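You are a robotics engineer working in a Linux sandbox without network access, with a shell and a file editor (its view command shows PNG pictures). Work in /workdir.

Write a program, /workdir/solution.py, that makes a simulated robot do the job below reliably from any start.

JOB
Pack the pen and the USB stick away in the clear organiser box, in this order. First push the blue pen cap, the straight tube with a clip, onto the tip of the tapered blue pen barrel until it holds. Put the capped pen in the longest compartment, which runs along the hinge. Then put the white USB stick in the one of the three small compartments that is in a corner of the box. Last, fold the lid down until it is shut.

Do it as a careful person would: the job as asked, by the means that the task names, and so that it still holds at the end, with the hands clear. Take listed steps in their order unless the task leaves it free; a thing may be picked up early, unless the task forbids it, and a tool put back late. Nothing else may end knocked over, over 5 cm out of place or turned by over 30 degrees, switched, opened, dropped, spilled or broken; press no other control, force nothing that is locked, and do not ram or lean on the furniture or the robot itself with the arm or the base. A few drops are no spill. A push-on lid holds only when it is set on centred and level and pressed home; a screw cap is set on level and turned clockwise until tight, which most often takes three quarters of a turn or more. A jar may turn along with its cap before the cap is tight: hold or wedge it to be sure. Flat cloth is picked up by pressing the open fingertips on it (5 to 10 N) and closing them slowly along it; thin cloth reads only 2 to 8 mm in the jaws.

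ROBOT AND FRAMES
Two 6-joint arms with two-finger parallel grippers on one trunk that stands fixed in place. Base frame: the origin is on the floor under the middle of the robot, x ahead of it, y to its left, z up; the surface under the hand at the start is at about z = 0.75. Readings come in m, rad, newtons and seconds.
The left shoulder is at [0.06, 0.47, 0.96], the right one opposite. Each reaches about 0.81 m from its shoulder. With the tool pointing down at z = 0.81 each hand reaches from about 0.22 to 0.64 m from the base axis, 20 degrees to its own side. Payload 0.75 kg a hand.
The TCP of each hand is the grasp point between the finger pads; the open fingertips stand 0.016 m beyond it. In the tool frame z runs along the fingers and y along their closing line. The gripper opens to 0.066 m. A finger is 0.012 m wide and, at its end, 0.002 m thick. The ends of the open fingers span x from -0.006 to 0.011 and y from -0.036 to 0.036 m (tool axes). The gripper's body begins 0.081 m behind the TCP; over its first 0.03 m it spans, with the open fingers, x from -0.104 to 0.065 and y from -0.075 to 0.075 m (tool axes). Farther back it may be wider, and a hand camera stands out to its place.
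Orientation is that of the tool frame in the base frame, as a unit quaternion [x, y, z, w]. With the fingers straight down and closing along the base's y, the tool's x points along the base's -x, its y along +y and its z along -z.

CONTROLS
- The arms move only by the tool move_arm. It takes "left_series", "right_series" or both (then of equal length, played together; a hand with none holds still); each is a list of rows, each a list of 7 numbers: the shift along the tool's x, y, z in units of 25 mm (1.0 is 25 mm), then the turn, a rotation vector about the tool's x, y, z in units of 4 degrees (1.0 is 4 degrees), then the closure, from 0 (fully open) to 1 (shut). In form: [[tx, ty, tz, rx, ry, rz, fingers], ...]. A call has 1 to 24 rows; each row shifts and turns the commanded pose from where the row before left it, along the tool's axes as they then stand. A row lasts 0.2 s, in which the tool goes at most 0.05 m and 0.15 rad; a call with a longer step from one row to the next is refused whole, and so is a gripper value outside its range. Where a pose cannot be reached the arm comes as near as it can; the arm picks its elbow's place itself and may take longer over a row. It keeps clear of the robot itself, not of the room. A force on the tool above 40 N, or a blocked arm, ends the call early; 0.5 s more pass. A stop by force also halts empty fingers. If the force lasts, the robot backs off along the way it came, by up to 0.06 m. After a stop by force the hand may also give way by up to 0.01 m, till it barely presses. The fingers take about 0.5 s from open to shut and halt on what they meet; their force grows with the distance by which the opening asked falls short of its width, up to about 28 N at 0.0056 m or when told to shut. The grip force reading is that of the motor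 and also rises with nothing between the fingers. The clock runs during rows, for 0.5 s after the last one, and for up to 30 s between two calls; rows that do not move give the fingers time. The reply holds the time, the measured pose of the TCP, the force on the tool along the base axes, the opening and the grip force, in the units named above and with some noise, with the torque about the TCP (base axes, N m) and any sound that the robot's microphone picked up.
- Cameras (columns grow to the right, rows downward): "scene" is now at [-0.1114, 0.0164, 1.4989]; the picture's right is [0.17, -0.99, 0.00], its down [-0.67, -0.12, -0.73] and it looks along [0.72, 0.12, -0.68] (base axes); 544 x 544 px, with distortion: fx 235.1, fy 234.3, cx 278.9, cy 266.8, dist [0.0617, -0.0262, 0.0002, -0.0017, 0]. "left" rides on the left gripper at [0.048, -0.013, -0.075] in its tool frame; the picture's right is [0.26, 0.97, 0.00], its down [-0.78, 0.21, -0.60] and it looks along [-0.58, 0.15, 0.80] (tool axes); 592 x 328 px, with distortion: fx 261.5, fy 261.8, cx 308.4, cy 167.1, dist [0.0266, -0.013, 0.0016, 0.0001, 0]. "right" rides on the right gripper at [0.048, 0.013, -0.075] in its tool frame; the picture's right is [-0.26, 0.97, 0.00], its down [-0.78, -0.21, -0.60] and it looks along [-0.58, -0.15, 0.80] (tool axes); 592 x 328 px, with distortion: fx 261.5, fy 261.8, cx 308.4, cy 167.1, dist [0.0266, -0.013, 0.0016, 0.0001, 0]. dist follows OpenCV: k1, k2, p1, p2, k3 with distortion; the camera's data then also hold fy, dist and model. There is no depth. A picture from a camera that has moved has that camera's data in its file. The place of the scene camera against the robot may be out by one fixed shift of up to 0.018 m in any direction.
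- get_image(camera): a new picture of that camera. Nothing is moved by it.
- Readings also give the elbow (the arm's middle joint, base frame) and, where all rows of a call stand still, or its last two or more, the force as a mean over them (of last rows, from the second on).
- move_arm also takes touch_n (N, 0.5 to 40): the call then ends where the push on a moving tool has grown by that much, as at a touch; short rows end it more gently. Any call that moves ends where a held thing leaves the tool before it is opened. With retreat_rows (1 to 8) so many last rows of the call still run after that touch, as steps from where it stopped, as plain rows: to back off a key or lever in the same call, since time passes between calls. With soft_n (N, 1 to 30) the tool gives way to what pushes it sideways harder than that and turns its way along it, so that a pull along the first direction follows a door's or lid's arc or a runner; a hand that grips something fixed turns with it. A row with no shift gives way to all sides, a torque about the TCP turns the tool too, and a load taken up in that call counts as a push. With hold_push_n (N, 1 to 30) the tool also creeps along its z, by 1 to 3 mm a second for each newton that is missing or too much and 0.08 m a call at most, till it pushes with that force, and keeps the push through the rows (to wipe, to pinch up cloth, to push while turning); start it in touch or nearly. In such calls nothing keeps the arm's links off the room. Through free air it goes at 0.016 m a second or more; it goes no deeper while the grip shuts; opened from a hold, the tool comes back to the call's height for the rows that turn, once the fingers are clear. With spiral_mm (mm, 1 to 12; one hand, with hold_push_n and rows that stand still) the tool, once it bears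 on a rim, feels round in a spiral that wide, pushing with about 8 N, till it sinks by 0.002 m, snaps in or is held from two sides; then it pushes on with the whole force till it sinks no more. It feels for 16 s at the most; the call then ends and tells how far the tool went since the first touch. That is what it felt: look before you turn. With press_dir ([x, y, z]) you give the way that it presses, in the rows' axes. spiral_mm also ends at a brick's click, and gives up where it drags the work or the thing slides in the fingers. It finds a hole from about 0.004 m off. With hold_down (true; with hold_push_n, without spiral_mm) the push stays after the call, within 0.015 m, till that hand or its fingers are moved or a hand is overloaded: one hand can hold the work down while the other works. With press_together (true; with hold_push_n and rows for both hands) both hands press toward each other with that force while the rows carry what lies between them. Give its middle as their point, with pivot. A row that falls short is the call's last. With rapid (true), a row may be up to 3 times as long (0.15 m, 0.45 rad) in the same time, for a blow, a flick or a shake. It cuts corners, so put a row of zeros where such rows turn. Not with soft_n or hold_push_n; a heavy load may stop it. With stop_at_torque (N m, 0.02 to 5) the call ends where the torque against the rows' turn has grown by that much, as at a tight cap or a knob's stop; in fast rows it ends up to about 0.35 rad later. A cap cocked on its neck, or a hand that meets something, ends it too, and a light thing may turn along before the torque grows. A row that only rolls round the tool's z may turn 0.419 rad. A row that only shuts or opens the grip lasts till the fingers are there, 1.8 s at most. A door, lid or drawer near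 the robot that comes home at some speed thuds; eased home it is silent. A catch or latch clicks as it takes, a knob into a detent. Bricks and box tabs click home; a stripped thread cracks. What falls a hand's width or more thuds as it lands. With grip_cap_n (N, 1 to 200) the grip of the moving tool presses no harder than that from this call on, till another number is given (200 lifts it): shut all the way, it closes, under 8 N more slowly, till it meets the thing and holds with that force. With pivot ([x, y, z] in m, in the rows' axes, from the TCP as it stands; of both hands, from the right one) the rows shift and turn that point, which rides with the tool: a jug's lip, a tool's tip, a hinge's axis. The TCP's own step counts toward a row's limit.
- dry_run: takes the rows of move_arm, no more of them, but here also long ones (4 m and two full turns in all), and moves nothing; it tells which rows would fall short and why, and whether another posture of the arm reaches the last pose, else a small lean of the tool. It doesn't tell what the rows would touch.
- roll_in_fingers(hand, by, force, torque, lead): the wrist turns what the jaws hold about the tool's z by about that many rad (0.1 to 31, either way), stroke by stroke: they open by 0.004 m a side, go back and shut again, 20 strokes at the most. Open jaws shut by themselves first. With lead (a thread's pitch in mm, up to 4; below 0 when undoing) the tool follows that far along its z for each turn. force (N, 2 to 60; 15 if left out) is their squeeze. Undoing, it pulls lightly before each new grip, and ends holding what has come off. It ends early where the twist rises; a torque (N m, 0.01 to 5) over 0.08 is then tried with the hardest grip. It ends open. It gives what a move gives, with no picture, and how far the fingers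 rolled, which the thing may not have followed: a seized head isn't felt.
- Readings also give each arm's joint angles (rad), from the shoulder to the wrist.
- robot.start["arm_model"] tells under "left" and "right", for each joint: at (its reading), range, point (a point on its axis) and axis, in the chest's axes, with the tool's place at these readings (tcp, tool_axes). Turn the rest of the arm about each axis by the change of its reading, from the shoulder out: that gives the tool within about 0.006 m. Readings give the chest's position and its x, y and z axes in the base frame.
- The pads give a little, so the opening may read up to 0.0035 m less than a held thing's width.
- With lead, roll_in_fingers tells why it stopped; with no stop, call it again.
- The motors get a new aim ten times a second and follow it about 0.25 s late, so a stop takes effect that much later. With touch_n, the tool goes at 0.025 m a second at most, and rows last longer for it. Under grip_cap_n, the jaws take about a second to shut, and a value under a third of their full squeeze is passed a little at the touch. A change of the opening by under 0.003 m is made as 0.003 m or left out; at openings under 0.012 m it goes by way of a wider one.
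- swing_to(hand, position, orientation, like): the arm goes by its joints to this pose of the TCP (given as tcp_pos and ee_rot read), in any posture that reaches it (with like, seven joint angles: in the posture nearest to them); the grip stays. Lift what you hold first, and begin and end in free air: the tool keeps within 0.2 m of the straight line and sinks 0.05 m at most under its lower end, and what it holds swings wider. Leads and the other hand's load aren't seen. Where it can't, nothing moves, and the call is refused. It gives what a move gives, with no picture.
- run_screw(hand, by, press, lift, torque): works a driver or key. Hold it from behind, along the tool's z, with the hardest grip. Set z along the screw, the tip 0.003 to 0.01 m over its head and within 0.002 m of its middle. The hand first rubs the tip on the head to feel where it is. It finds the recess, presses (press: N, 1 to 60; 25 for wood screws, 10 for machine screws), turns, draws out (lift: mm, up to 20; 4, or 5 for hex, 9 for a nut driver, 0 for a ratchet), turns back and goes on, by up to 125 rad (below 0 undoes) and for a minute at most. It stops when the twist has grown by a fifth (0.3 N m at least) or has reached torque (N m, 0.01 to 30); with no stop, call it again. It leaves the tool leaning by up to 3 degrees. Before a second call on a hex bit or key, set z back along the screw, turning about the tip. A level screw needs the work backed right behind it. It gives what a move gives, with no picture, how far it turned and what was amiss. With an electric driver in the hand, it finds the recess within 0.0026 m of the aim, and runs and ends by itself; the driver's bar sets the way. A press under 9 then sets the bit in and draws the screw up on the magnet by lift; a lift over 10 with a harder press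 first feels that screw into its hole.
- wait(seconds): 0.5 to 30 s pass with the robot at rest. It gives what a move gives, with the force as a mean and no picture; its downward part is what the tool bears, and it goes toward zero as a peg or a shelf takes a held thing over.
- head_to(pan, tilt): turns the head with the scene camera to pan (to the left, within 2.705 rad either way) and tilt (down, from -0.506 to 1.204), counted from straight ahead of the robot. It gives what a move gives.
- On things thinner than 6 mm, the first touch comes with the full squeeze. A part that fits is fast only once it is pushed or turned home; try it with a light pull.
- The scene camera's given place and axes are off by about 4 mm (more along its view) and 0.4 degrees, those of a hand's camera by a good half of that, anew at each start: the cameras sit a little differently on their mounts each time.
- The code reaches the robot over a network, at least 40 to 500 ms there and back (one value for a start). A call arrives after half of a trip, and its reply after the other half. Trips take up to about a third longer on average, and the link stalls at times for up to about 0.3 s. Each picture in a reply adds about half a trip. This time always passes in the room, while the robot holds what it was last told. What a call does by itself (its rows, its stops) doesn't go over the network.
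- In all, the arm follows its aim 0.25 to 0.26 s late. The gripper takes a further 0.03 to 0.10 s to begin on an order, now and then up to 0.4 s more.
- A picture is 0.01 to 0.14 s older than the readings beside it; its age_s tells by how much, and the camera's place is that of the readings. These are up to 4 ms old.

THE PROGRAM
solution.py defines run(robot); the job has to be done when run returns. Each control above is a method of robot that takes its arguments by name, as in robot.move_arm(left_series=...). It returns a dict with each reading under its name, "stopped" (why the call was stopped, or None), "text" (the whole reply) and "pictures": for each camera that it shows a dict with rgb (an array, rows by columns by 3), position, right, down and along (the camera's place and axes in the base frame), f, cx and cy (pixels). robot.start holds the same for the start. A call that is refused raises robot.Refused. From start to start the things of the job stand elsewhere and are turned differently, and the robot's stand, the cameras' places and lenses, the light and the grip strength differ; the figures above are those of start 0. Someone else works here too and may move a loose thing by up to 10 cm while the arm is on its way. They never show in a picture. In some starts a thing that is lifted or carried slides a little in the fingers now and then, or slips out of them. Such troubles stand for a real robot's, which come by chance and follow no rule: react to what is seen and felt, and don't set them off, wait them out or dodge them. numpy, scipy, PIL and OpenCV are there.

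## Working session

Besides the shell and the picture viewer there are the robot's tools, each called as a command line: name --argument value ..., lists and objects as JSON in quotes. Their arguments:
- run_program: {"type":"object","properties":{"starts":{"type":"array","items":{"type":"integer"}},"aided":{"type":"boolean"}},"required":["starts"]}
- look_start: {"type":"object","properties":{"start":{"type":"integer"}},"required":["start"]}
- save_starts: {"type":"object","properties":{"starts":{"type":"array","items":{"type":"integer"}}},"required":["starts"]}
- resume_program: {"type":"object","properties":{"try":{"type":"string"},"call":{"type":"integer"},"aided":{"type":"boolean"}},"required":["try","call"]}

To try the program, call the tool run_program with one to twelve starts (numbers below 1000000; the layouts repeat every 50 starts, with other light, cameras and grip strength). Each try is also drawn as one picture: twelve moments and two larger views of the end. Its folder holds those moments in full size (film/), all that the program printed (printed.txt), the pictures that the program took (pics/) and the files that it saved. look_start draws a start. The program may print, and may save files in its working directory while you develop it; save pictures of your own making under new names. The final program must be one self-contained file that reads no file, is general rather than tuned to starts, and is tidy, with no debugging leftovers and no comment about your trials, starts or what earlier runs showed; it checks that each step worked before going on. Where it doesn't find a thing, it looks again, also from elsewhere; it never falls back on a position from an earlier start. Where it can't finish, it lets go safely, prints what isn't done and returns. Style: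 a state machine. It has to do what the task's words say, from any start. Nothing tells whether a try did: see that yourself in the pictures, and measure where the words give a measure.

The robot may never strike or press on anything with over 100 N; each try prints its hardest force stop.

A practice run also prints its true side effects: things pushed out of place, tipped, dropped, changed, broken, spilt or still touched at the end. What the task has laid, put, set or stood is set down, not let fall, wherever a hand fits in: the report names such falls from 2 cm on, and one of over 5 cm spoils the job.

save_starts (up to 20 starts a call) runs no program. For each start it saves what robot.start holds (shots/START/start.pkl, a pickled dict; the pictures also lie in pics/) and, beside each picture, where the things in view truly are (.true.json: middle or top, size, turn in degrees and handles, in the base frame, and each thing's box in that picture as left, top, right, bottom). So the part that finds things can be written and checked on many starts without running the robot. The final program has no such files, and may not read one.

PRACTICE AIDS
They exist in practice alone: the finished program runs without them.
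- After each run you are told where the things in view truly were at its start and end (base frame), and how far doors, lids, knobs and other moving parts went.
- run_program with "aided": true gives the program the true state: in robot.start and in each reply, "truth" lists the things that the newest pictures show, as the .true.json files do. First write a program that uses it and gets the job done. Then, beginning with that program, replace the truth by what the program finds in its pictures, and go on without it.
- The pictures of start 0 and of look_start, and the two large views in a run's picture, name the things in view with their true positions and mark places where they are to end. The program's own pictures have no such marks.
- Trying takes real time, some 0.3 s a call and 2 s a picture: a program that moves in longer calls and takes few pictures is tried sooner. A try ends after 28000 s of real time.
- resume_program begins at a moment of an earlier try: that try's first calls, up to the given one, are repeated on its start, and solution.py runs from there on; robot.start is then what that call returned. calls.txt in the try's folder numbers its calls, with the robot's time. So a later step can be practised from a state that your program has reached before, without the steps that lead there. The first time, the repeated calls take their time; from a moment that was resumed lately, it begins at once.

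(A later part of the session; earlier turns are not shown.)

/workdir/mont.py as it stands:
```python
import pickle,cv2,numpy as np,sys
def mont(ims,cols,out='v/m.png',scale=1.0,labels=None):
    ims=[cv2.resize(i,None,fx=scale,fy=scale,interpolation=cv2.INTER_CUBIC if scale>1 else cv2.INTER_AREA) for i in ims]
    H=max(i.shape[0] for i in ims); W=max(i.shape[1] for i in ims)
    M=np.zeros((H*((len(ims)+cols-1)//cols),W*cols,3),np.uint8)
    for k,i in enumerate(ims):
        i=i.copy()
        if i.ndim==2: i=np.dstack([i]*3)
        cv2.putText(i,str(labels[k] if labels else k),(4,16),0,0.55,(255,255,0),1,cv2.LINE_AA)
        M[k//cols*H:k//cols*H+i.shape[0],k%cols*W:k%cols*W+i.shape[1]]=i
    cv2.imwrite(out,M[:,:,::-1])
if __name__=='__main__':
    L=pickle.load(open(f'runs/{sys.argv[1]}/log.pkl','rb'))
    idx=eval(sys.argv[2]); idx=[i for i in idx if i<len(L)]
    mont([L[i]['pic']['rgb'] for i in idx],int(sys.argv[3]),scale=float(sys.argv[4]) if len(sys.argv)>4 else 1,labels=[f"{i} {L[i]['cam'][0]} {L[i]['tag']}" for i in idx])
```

run_program --starts '[952173,266000,710452,272854,406245,810112,469239,928464,746124,977056,13655,359177]'

```text
start 952173: the program ran to its end; ended at 241 s after 138 calls; force stops 0; side effects: none; picture: runs/045_start952173/film.png
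truly, at the start (base frame, m): pen barrel middle [0.29, 0.0, 0.756], turned -90.0 degrees; organiser's long back compartment top [0.504, 0.018, 0.752], turned -90.0 degrees; wide USB stick middle [0.336, -0.262, 0.755], turned -36.0 degrees; organiser's right small compartment top [0.411, -0.056, 0.752], turned -90.0 degrees; organiser lid middle [0.564, 0.07, 0.904], turned to 86.0 degrees (shut 0.0, open 191.0); organiser latch middle [0.543, 0.07, 1.01], turned to 26.0 degrees (shut 0.0, open 80.0); pen cap middle [0.259, 0.15, 0.758], turned -90.0 degrees; organiser box middle [0.457, 0.07, 0.777], turned -90.0 degrees
truly, at the end (base frame, m): pen barrel middle [0.534, 0.077, 0.759], turned -173.0 degrees; organiser's long back compartment top [0.505, 0.017, 0.752], turned -90.0 degrees; wide USB stick middle [0.413, -0.062, 0.757], turned -89.0 degrees; organiser's right small compartment top [0.411, -0.057, 0.752], turned -90.0 degrees; organiser lid middle [0.461, 0.069, 0.813], turned to -0.0 degrees (shut 0.0, open 191.0); organiser latch middle [0.354, 0.069, 0.8], turned to 26.0 degrees (shut 0.0, open 80.0); organiser box middle [0.458, 0.069, 0.777], turned -90.0 degrees
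truly, parts that move: organiser lid turns from 0 (shut) to 191 (open) degrees: 86 at the start, -0 to 86 on the way, -0 at the end; organiser latch turns from 0 (shut) to 80 (open) degrees: 26 at the start, 26 to 26 on the way, 26 at the end
Next: measure the box.
Next: pick up the cap.
Next: pick up the barrel.
Next: push the cap onto the barrel.
Next: put the pen in the long compartment.
Next: pick up the USB stick.
Next: put the USB stick in the corner compartment.
Next: fold the lid down.
Next: make sure that the lid is shut.
Done: the capped pen and the USB stick are in their compartments and the lid is shut.

start 266000: the program ran to its end; ended at 227 s after 137 calls; force stops 0; side effects: none; picture: runs/045_start266000/film.png
truly, at the start (base frame, m): pen barrel middle [0.29, 0.0, 0.756], turned -90.0 degrees; organiser's long back compartment top [0.504, 0.018, 0.752], turned -90.0 degrees; wide USB stick middle [0.364, -0.149, 0.755], turned -48.0 degrees; organiser's right small compartment top [0.411, -0.056, 0.752], turned -90.0 degrees; organiser lid middle [0.564, 0.07, 0.904], turned to 86.0 degrees (shut 0.0, open 191.0); organiser latch middle [0.543, 0.07, 1.01], turned to 26.0 degrees (shut 0.0, open 80.0); pen cap middle [0.259, 0.15, 0.758], turned -90.0 degrees; organiser box middle [0.457, 0.07, 0.777], turned -90.0 degrees
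truly, at the end (base frame, m): pen barrel middle [0.544, 0.076, 0.759], turned -179.0 degrees; organiser's long back compartment top [0.506, 0.017, 0.752], turned -90.0 degrees; wide USB stick middle [0.414, -0.061, 0.757], turned -89.0 degrees; organiser's right small compartment top [0.412, -0.058, 0.752], turned -90.0 degrees; organiser lid middle [0.461, 0.068, 0.813], turned to -0.0 degrees (shut 0.0, open 191.0); organiser box middle [0.458, 0.068, 0.777], turned -90.0 degrees
truly, parts that move: organiser lid turns from 0 (shut) to 191 (open) degrees: 86 at the start, -0 to 86 on the way, -0 at the end; organiser latch turns from 0 (shut) to 80 (open) degrees: 26 at the start, 26 to 26 on the way, 26 at the end
Next: measure the box.
Next: pick up the cap.
Next: pick up the barrel.
Next: push the cap onto the barrel.
Next: put the pen in the long compartment.
Next: pick up the USB stick.
Next: put the USB stick in the corner compartment.
Next: fold the lid down.
Next: make sure that the lid is shut.
Done: the capped pen and the USB stick are in their compartments and the lid is shut.

start 710452: the program ran to its end; ended at 240 s after 140 calls; force stops 0; side effects: none; picture: runs/045_start710452/film.png
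truly, at the start (base frame, m): pen barrel middle [0.29, 0.0, 0.756], turned -90.0 degrees; organiser's long back compartment top [0.504, 0.018, 0.752], turned -90.0 degrees; wide USB stick middle [0.276, -0.175, 0.755], turned -149.0 degrees; organiser's right small compartment top [0.411, -0.056, 0.752], turned -90.0 degrees; organiser lid middle [0.564, 0.07, 0.904], turned to 86.0 degrees (shut 0.0, open 191.0); organiser latch middle [0.543, 0.07, 1.01], turned to 26.0 degrees (shut 0.0, open 80.0); pen cap middle [0.259, 0.15, 0.758], turned -90.0 degrees; organiser box middle [0.457, 0.07, 0.777], turned -90.0 degrees
truly, at the end (base frame, m): pen barrel middle [0.544, 0.078, 0.759], turned 180.0 degrees; organiser's long back compartment top [0.504, 0.018, 0.752], turned -90.0 degrees; wide USB stick middle [0.417, -0.063, 0.757], turned -89.0 degrees; organiser's right small compartment top [0.41, -0.057, 0.752], turned -90.0 degrees; organiser lid middle [0.46, 0.07, 0.813], turned to -0.0 degrees (shut 0.0, open 191.0); organiser box middle [0.457, 0.07, 0.777], turned -90.0 degrees
truly, parts that move: organiser lid turns from 0 (shut) to 191 (open) degrees: 86 at the start, -0 to 86 on the way, -0 at the end; organiser latch turns from 0 (shut) to 80 (open) degrees: 26 at the start, 26 to 26 on the way, 26 at the end
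Next: measure the box.
Next: pick up the cap.
Next: pick up the barrel.
Next: push the cap onto the barrel.
Next: put the pen in the long compartment.
Next: pick up the USB stick.
Next: put the USB stick in the corner compartment.
Next: fold the lid down.
Next: make sure that the lid is shut.
Done: the capped pen and the USB stick are in their compartments and the lid is shut.

start 272854: the program ran to its end; ended at 243 s after 144 calls; force stops 0; side effects: none; picture: runs/045_start272854/film.png
truly, at the start (base frame, m): pen barrel middle [0.29, 0.05, 0.756], turned -90.0 degrees; organiser's long back compartment top [0.504, 0.068, 0.752], turned -90.0 degrees; wide USB stick middle [0.395, -0.116, 0.755], turned 65.0 degrees; organiser's right small compartment top [0.411, -0.006, 0.752], turned -90.0 degrees; organiser lid middle [0.564, 0.12, 0.904], turned to 86.0 degrees (shut 0.0, open 191.0); organiser latch middle [0.543, 0.12, 1.01], turned to 26.0 degrees (shut 0.0, open 80.0); pen cap middle [0.259, 0.2, 0.758], turned -90.0 degrees; organiser box middle [0.457, 0.12, 0.777], turned -90.0 degrees
truly, at the end (base frame, m): pen barrel middle [0.535, 0.124, 0.759], turned 6.0 degrees; organiser's long back compartment top [0.506, 0.066, 0.752], turned -90.0 degrees; wide USB stick middle [0.417, -0.014, 0.757], turned 85.0 degrees; organiser's right small compartment top [0.413, -0.008, 0.752], turned -90.0 degrees; organiser lid middle [0.462, 0.118, 0.813], turned to -0.0 degrees (shut 0.0, open 191.0); organiser box middle [0.459, 0.118, 0.777], turned -90.0 degrees
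truly, parts that move: organiser lid turns from 0 (shut) to 191 (open) degrees: 86 at the start, -0 to 86 on the way, -0 at the end; organiser latch turns from 0 (shut) to 80 (open) degrees: 26 at the start, 26 to 26 on the way, 26 at the end
Next: measure the box.
Next: pick up the cap.
Next: pick up the barrel.
Next: push the cap onto the barrel.
Next: put the pen in the long compartment.
Next: pick up the USB stick.
Next: put the USB stick in the corner compartment.
Next: fold the lid down.
Next: make sure that the lid is shut.
Done: the capped pen and the USB stick are in their compartments and the lid is shut.

start 406245: the program ran to its end; ended at 267 s after 161 calls; force stops 0; side effects: none; picture: runs/045_start406245/film.png
truly, at the start (base frame, m): pen barrel middle [0.29, 0.0, 0.756], turned -90.0 degrees; organiser's long back compartment top [0.504, 0.018, 0.752], turned -90.0 degrees; wide USB stick middle [0.354, -0.308, 0.755], turned -152.0 degrees; organiser's right small compartment top [0.411, -0.056, 0.752], turned -90.0 degrees; organiser lid middle [0.564, 0.07, 0.904], turned to 86.0 degrees (shut 0.0, open 191.0); organiser latch middle [0.543, 0.07, 1.01], turned to 26.0 degrees (shut 0.0, open 80.0); pen cap middle [0.259, 0.15, 0.758], turned -90.0 degrees; organiser box middle [0.457, 0.07, 0.777], turned -90.0 degrees
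truly, at the end (base frame, m): pen barrel middle [0.547, 0.074, 0.759], turned 179.0 degrees; organiser's long back compartment top [0.507, 0.016, 0.752], turned -90.0 degrees; wide USB stick middle [0.42, -0.059, 0.757], turned -90.0 degrees; organiser's right small compartment top [0.413, -0.059, 0.752], turned -90.0 degrees; organiser lid middle [0.462, 0.068, 0.813], turned to -0.0 degrees (shut 0.0, open 191.0); organiser latch middle [0.355, 0.068, 0.8], turned to 26.0 degrees (shut 0.0, open 80.0); organiser box middle [0.46, 0.068, 0.777], turned -90.0 degrees
truly, parts that move: organiser lid turns from 0 (shut) to 191 (open) degrees: 86 at the start, -0 to 86 on the way, -0 at the end; organiser latch turns from 0 (shut) to 80 (open) degrees: 26 at the start, 26 to 26 on the way, 26 at the end
Next: measure the box.
Next: pick up the cap.
Next: pick up the barrel.
Next: push the cap onto the barrel.
Next: put the pen in the long compartment.
Next: pick up the USB stick.
Setback: the fingers missed the USB stick.
Next: pick up the USB stick.
Next: put the USB stick in the corner compartment.
Next: fold the lid down.
Next: make sure that the lid is shut.
Done: the capped pen and the USB stick are in their compartments and the lid is shut.

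start 810112: the program ran to its end; ended at 239 s after 139 calls; force stops 0; side effects: none; picture: runs/045_start810112/film.png
truly, at the start (base frame, m): pen barrel middle [0.29, 0.05, 0.756], turned -90.0 degrees; organiser's long back compartment top [0.504, 0.068, 0.752], turned -90.0 degrees; wide USB stick middle [0.323, -0.197, 0.755], turned 154.0 degrees; organiser's right small compartment top [0.411, -0.006, 0.752], turned -90.0 degrees; organiser lid middle [0.564, 0.12, 0.904], turned to 86.0 degrees (shut 0.0, open 191.0); organiser latch middle [0.543, 0.12, 1.01], turned to 26.0 degrees (shut 0.0, open 80.0); pen cap middle [0.259, 0.2, 0.758], turned -90.0 degrees; organiser box middle [0.457, 0.12, 0.777], turned -90.0 degrees
truly, at the end (base frame, m): pen barrel middle [0.545, 0.125, 0.759], turned 180.0 degrees; organiser's long back compartment top [0.505, 0.067, 0.752], turned -90.0 degrees; wide USB stick middle [0.416, -0.009, 0.757], turned 97.0 degrees; organiser's right small compartment top [0.412, -0.008, 0.752], turned -90.0 degrees; organiser lid middle [0.461, 0.119, 0.813], turned to -0.0 degrees (shut 0.0, open 191.0); organiser box middle [0.458, 0.119, 0.777], turned -90.0 degrees
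truly, parts that move: organiser lid turns from 0 (shut) to 191 (open) degrees: 86 at the start, -0 to 86 on the way, -0 at the end; organiser latch turns from 0 (shut) to 80 (open) degrees: 26 at the start, 26 to 26 on the way, 26 at the end
Next: measure the box.
Next: pick up the cap.
Next: pick up the barrel.
Next: push the cap onto the barrel.
Next: put the pen in the long compartment.
Next: pick up the USB stick.
Next: put the USB stick in the corner compartment.
Next: fold the lid down.
Next: make sure that the lid is shut.
Done: the capped pen and the USB stick are in their compartments and the lid is shut.

start 469239: the program ran to its end; ended at 246 s after 143 calls; force stops 0; side effects: none; picture: runs/045_start469239/film.png
truly, at the start (base frame, m): pen barrel middle [0.34, 0.05, 0.756], turned -90.0 degrees; organiser's long back compartment top [0.554, 0.068, 0.752], turned -90.0 degrees; wide USB stick middle [0.514, -0.117, 0.755], turned -168.0 degrees; organiser's right small compartment top [0.461, -0.006, 0.752], turned -90.0 degrees; organiser lid middle [0.614, 0.12, 0.904], turned to 86.0 degrees (shut 0.0, open 191.0); organiser latch middle [0.593, 0.12, 1.01], turned to 26.0 degrees (shut 0.0, open 80.0); pen cap middle [0.309, 0.2, 0.758], turned -90.0 degrees; organiser box middle [0.507, 0.12, 0.777], turned -90.0 degrees
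truly, at the end (base frame, m): pen barrel middle [0.586, 0.125, 0.759], turned 2.0 degrees; organiser's long back compartment top [0.556, 0.066, 0.752], turned -90.0 degrees; wide USB stick middle [0.465, -0.015, 0.757], turned -86.0 degrees; organiser's right small compartment top [0.463, -0.008, 0.752], turned -90.0 degrees; organiser lid middle [0.512, 0.118, 0.813], turned to -0.0 degrees (shut 0.0, open 191.0); organiser box middle [0.509, 0.118, 0.777], turned -90.0 degrees
truly, parts that move: organiser lid turns from 0 (shut) to 191 (open) degrees: 86 at the start, -0 to 86 on the way, -0 at the end; organiser latch turns from 0 (shut) to 80 (open) degrees: 26 at the start, 26 to 26 on the way, 26 at the end
Next: measure the box.
Next: pick up the cap.
Next: pick up the barrel.
Next: push the cap onto the barrel.
Next: put the pen in the long compartment.
Next: pick up the USB stick.
Next: put the USB stick in the corner compartment.
Next: fold the lid down.
Next: make sure that the lid is shut.
Done: the capped pen and the USB stick are in their compartments and the lid is shut.

start 928464: the program ran to its end; ended at 248 s after 141 calls; force stops 0; side effects: none; picture: runs/045_start928464/film.png
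truly, at the start (base frame, m): pen barrel middle [0.29, -0.05, 0.756], turned -90.0 degrees; organiser's long back compartment top [0.504, -0.032, 0.752], turned -90.0 degrees; wide USB stick middle [0.314, -0.094, 0.755], turned 174.0 degrees; organiser's right small compartment top [0.411, -0.106, 0.752], turned -90.0 degrees; organiser lid middle [0.564, 0.02, 0.904], turned to 86.0 degrees (shut 0.0, open 191.0); organiser latch middle [0.543, 0.02, 1.01], turned to 26.0 degrees (shut 0.0, open 80.0); pen cap middle [0.259, 0.1, 0.758], turned -90.0 degrees; organiser box middle [0.457, 0.02, 0.777], turned -90.0 degrees
truly, at the end (base frame, m): pen barrel middle [0.547, -0.017, 0.759], turned 178.0 degrees; organiser's long back compartment top [0.505, -0.033, 0.752], turned -90.0 degrees; wide USB stick middle [0.416, -0.103, 0.757], turned 92.0 degrees; organiser's right small compartment top [0.412, -0.108, 0.752], turned -90.0 degrees; organiser lid middle [0.461, 0.018, 0.813], turned to -0.0 degrees (shut 0.0, open 191.0); organiser latch middle [0.354, 0.019, 0.8], turned to 26.0 degrees (shut 0.0, open 80.0); organiser box middle [0.458, 0.018, 0.777], turned -90.0 degrees
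truly, parts that move: organiser lid turns from 0 (shut) to 191 (open) degrees: 86 at the start, -0 to 86 on the way, -0 at the end; organiser latch turns from 0 (shut) to 80 (open) degrees: 26 at the start, 26 to 26 on the way, 26 at the end
Next: measure the box.
Next: pick up the cap.
Next: pick up the barrel.
Next: push the cap onto the barrel.
Next: put the pen in the long compartment.
Next: pick up the USB stick.
Next: put the USB stick in the corner compartment.
Next: fold the lid down.
Next: make sure that the lid is shut.
Done: the capped pen and the USB stick are in their compartments and the lid is shut.

start 746124: the program ran to its end; ended at 250 s after 141 calls; force stops 0; side effects: none; picture: runs/045_start746124/film.png
truly, at the start (base frame, m): pen barrel middle [0.29, 0.0, 0.756], turned -90.0 degrees; organiser's long back compartment top [0.504, 0.018, 0.752], turned -90.0 degrees; wide USB stick middle [0.305, -0.112, 0.755], turned -5.0 degrees; organiser's right small compartment top [0.411, -0.056, 0.752], turned -90.0 degrees; organiser lid middle [0.564, 0.07, 0.904], turned to 86.0 degrees (shut 0.0, open 191.0); organiser latch middle [0.543, 0.07, 1.01], turned to 26.0 degrees (shut 0.0, open 80.0); pen cap middle [0.259, 0.15, 0.758], turned -90.0 degrees; organiser box middle [0.457, 0.07, 0.777], turned -90.0 degrees
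truly, at the end (base frame, m): pen barrel middle [0.537, -0.043, 0.759], turned 178.0 degrees; organiser's long back compartment top [0.505, 0.017, 0.752], turned -90.0 degrees; wide USB stick middle [0.417, -0.06, 0.757], turned -96.0 degrees; organiser's right small compartment top [0.411, -0.058, 0.752], turned -90.0 degrees; organiser lid middle [0.46, 0.069, 0.813], turned to -0.0 degrees (shut 0.0, open 191.0); organiser latch middle [0.353, 0.069, 0.8], turned to 26.0 degrees (shut 0.0, open 80.0); organiser box middle [0.458, 0.069, 0.777], turned -90.0 degrees
truly, parts that move: organiser lid turns from 0 (shut) to 191 (open) degrees: 86 at the start, -0 to 86.2 on the way, -0 at the end; organiser latch turns from 0 (shut) to 80 (open) degrees: 26 at the start, 26 to 26 on the way, 26 at the end
Next: measure the box.
Next: pick up the cap.
Next: pick up the barrel.
Next: push the cap onto the barrel.
Next: put the pen in the long compartment.
Next: pick up the USB stick.
Next: put the USB stick in the corner compartment.
Next: fold the lid down.
Next: make sure that the lid is shut.
Done: the capped pen and the USB stick are in their compartments and the lid is shut.

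start 977056: the program ran to its end; ended at 251 s after 145 calls; force stops 0; side effects: none; picture: runs/045_start977056/film.png
truly, at the start (base frame, m): pen barrel middle [0.34, 0.0, 0.756], turned -90.0 degrees; organiser's long back compartment top [0.554, 0.018, 0.752], turned -90.0 degrees; wide USB stick middle [0.32, -0.062, 0.755], turned 74.0 degrees; organiser's right small compartment top [0.461, -0.056, 0.752], turned -90.0 degrees; organiser lid middle [0.614, 0.07, 0.904], turned to 86.0 degrees (shut 0.0, open 191.0); organiser latch middle [0.593, 0.07, 1.01], turned to 26.0 degrees (shut 0.0, open 80.0); pen cap middle [0.309, 0.15, 0.758], turned -90.0 degrees; organiser box middle [0.507, 0.07, 0.777], turned -90.0 degrees
truly, at the end (base frame, m): pen barrel middle [0.597, -0.041, 0.759], turned 180.0 degrees; organiser's long back compartment top [0.557, 0.016, 0.752], turned -90.0 degrees; wide USB stick middle [0.468, -0.059, 0.757], turned 90.0 degrees; organiser's right small compartment top [0.463, -0.059, 0.752], turned -90.0 degrees; organiser lid middle [0.512, 0.067, 0.813], turned to -0.0 degrees (shut 0.0, open 191.0); organiser box middle [0.51, 0.067, 0.777], turned -90.0 degrees
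truly, parts that move: organiser lid turns from 0 (shut) to 191 (open) degrees: 86 at the start, -0 to 86 on the way, -0 at the end; organiser latch turns from 0 (shut) to 80 (open) degrees: 26 at the start, 26 to 26 on the way, 26 at the end
Next: measure the box.
Next: pick up the cap.
Next: pick up the barrel.
Next: push the cap onto the barrel.
Next: put the pen in the long compartment.
Next: pick up the USB stick.
Next: put the USB stick in the corner compartment.
Next: fold the lid down.
Next: make sure that the lid is shut.
Done: the capped pen and the USB stick are in their compartments and the lid is shut.

start 13655: the program ran to its end; ended at 223 s after 143 calls; force stops 0; side effects: none; picture: runs/045_start13655/film.png
truly, at the start (base frame, m): pen barrel middle [0.29, 0.0, 0.756], turned -90.0 degrees; organiser's long back compartment top [0.504, 0.018, 0.752], turned -90.0 degrees; wide USB stick middle [0.306, -0.292, 0.755], turned 83.0 degrees; organiser's right small compartment top [0.411, -0.056, 0.752], turned -90.0 degrees; organiser lid middle [0.564, 0.07, 0.904], turned to 86.0 degrees (shut 0.0, open 191.0); organiser latch middle [0.543, 0.07, 1.01], turned to 26.0 degrees (shut 0.0, open 80.0); pen cap middle [0.259, 0.15, 0.758], turned -90.0 degrees; organiser box middle [0.457, 0.07, 0.777], turned -90.0 degrees
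truly, at the end (base frame, m): pen barrel middle [0.537, 0.074, 0.759], turned -174.0 degrees; organiser's long back compartment top [0.505, 0.017, 0.752], turned -90.0 degrees; wide USB stick middle [0.415, -0.058, 0.757], turned 93.0 degrees; organiser's right small compartment top [0.411, -0.058, 0.752], turned -90.0 degrees; organiser lid middle [0.46, 0.069, 0.813], turned to -0.0 degrees (shut 0.0, open 191.0); organiser box middle [0.458, 0.069, 0.777], turned -90.0 degrees
truly, parts that move: organiser lid turns from 0 (shut) to 191 (open) degrees: 86 at the start, -0 to 86 on the way, -0 at the end; organiser latch turns from 0 (shut) to 80 (open) degrees: 26 at the start, 26 to 26 on the way, 26 at the end
Next: measure the box.
Next: pick up the cap.
Next: pick up the barrel.
Next: push the cap onto the barrel.
Next: put the pen in the long compartment.
Next: pick up the USB stick.
Next: put the USB stick in the corner compartment.
Next: fold the lid down.
Next: make sure that the lid is shut.
Done: the capped pen and the USB stick are in their compartments and the lid is shut.

start 359177: the program ran to its end; ended at 242 s after 141 calls; force stops 0; side effects: none; picture: runs/045_start359177/film.png
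truly, at the start (base frame, m): pen barrel middle [0.29, 0.0, 0.756], turned -90.0 degrees; organiser's long back compartment top [0.504, 0.018, 0.752], turned -90.0 degrees; wide USB stick middle [0.391, -0.214, 0.755], turned -60.0 degrees; organiser's right small compartment top [0.411, -0.056, 0.752], turned -90.0 degrees; organiser lid middle [0.564, 0.07, 0.904], turned to 86.0 degrees (shut 0.0, open 191.0); organiser latch middle [0.543, 0.07, 1.01], turned to 26.0 degrees (shut 0.0, open 80.0); pen cap middle [0.259, 0.15, 0.758], turned -90.0 degrees; organiser box middle [0.457, 0.07, 0.777], turned -90.0 degrees
truly, at the end (base frame, m): pen barrel middle [0.537, -0.043, 0.759], turned -179.0 degrees; organiser's long back compartment top [0.506, 0.017, 0.752], turned -90.0 degrees; wide USB stick middle [0.415, -0.064, 0.757], turned -89.0 degrees; organiser's right small compartment top [0.412, -0.058, 0.752], turned -90.0 degrees; organiser lid middle [0.461, 0.068, 0.813], turned to -0.0 degrees (shut 0.0, open 191.0); organiser latch middle [0.354, 0.068, 0.8], turned to 26.0 degrees (shut 0.0, open 80.0); organiser box middle [0.458, 0.068, 0.777], turned -90.0 degrees
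truly, parts that move: organiser lid turns from 0 (shut) to 191 (open) degrees: 86 at the start, -0 to 86 on the way, -0 at the end; organiser latch turns from 0 (shut) to 80 (open) degrees: 26 at the start, 26 to 26 on the way, 26 at the end
Next: measure the box.
Next: pick up the cap.
Next: pick up the barrel.
Next: push the cap onto the barrel.
Next: put the pen in the long compartment.
Next: pick up the USB stick.
Next: put the USB stick in the corner compartment.
Next: fold the lid down.
Next: make sure that the lid is shut.
Done: the capped pen and the USB stick are in their compartments and the lid is shut.
```

```bash
cd /workdir; cat t32.py; python3 t32.py 045 all
```

```text
import sys,glob,cv2,os,numpy as np
from mont import mont
ims=[];lab=[]
for d in sorted(glob.glob(f'runs/{sys.argv[1]}_start*')):
    P=sorted(glob.glob(d+'/pics/*.png')); H=[p for p in P if 'scene' not in p]; S=[p for p in P if 'scene' in p]
    k=[i for i,p in enumerate(P) if 'scene' in p]
    pen=[P[i+1] for i in k[:-1] if i-1 in k and 'scene' not in P[i+1] and i>12][0]
    a,b=(cv2.imread(p)[:,:,::-1] for p in(pen,H[-1])); s=cv2.imread(S[-1])[:,:,::-1]
    s=cv2.resize(s[190:354,160:400],None,fx=2,fy=2,interpolation=cv2.INTER_CUBIC)
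    ims.append(np.hstack([a[:,100:500],b[:,100:500],s]) if len(sys.argv)>2 else a[:260,140:480]); lab.append(d.split('_')[-1])
mont(ims,2 if len(sys.argv)>2 else 5,scale=.62 if len(sys.argv)>2 else .9,labels=lab)
```

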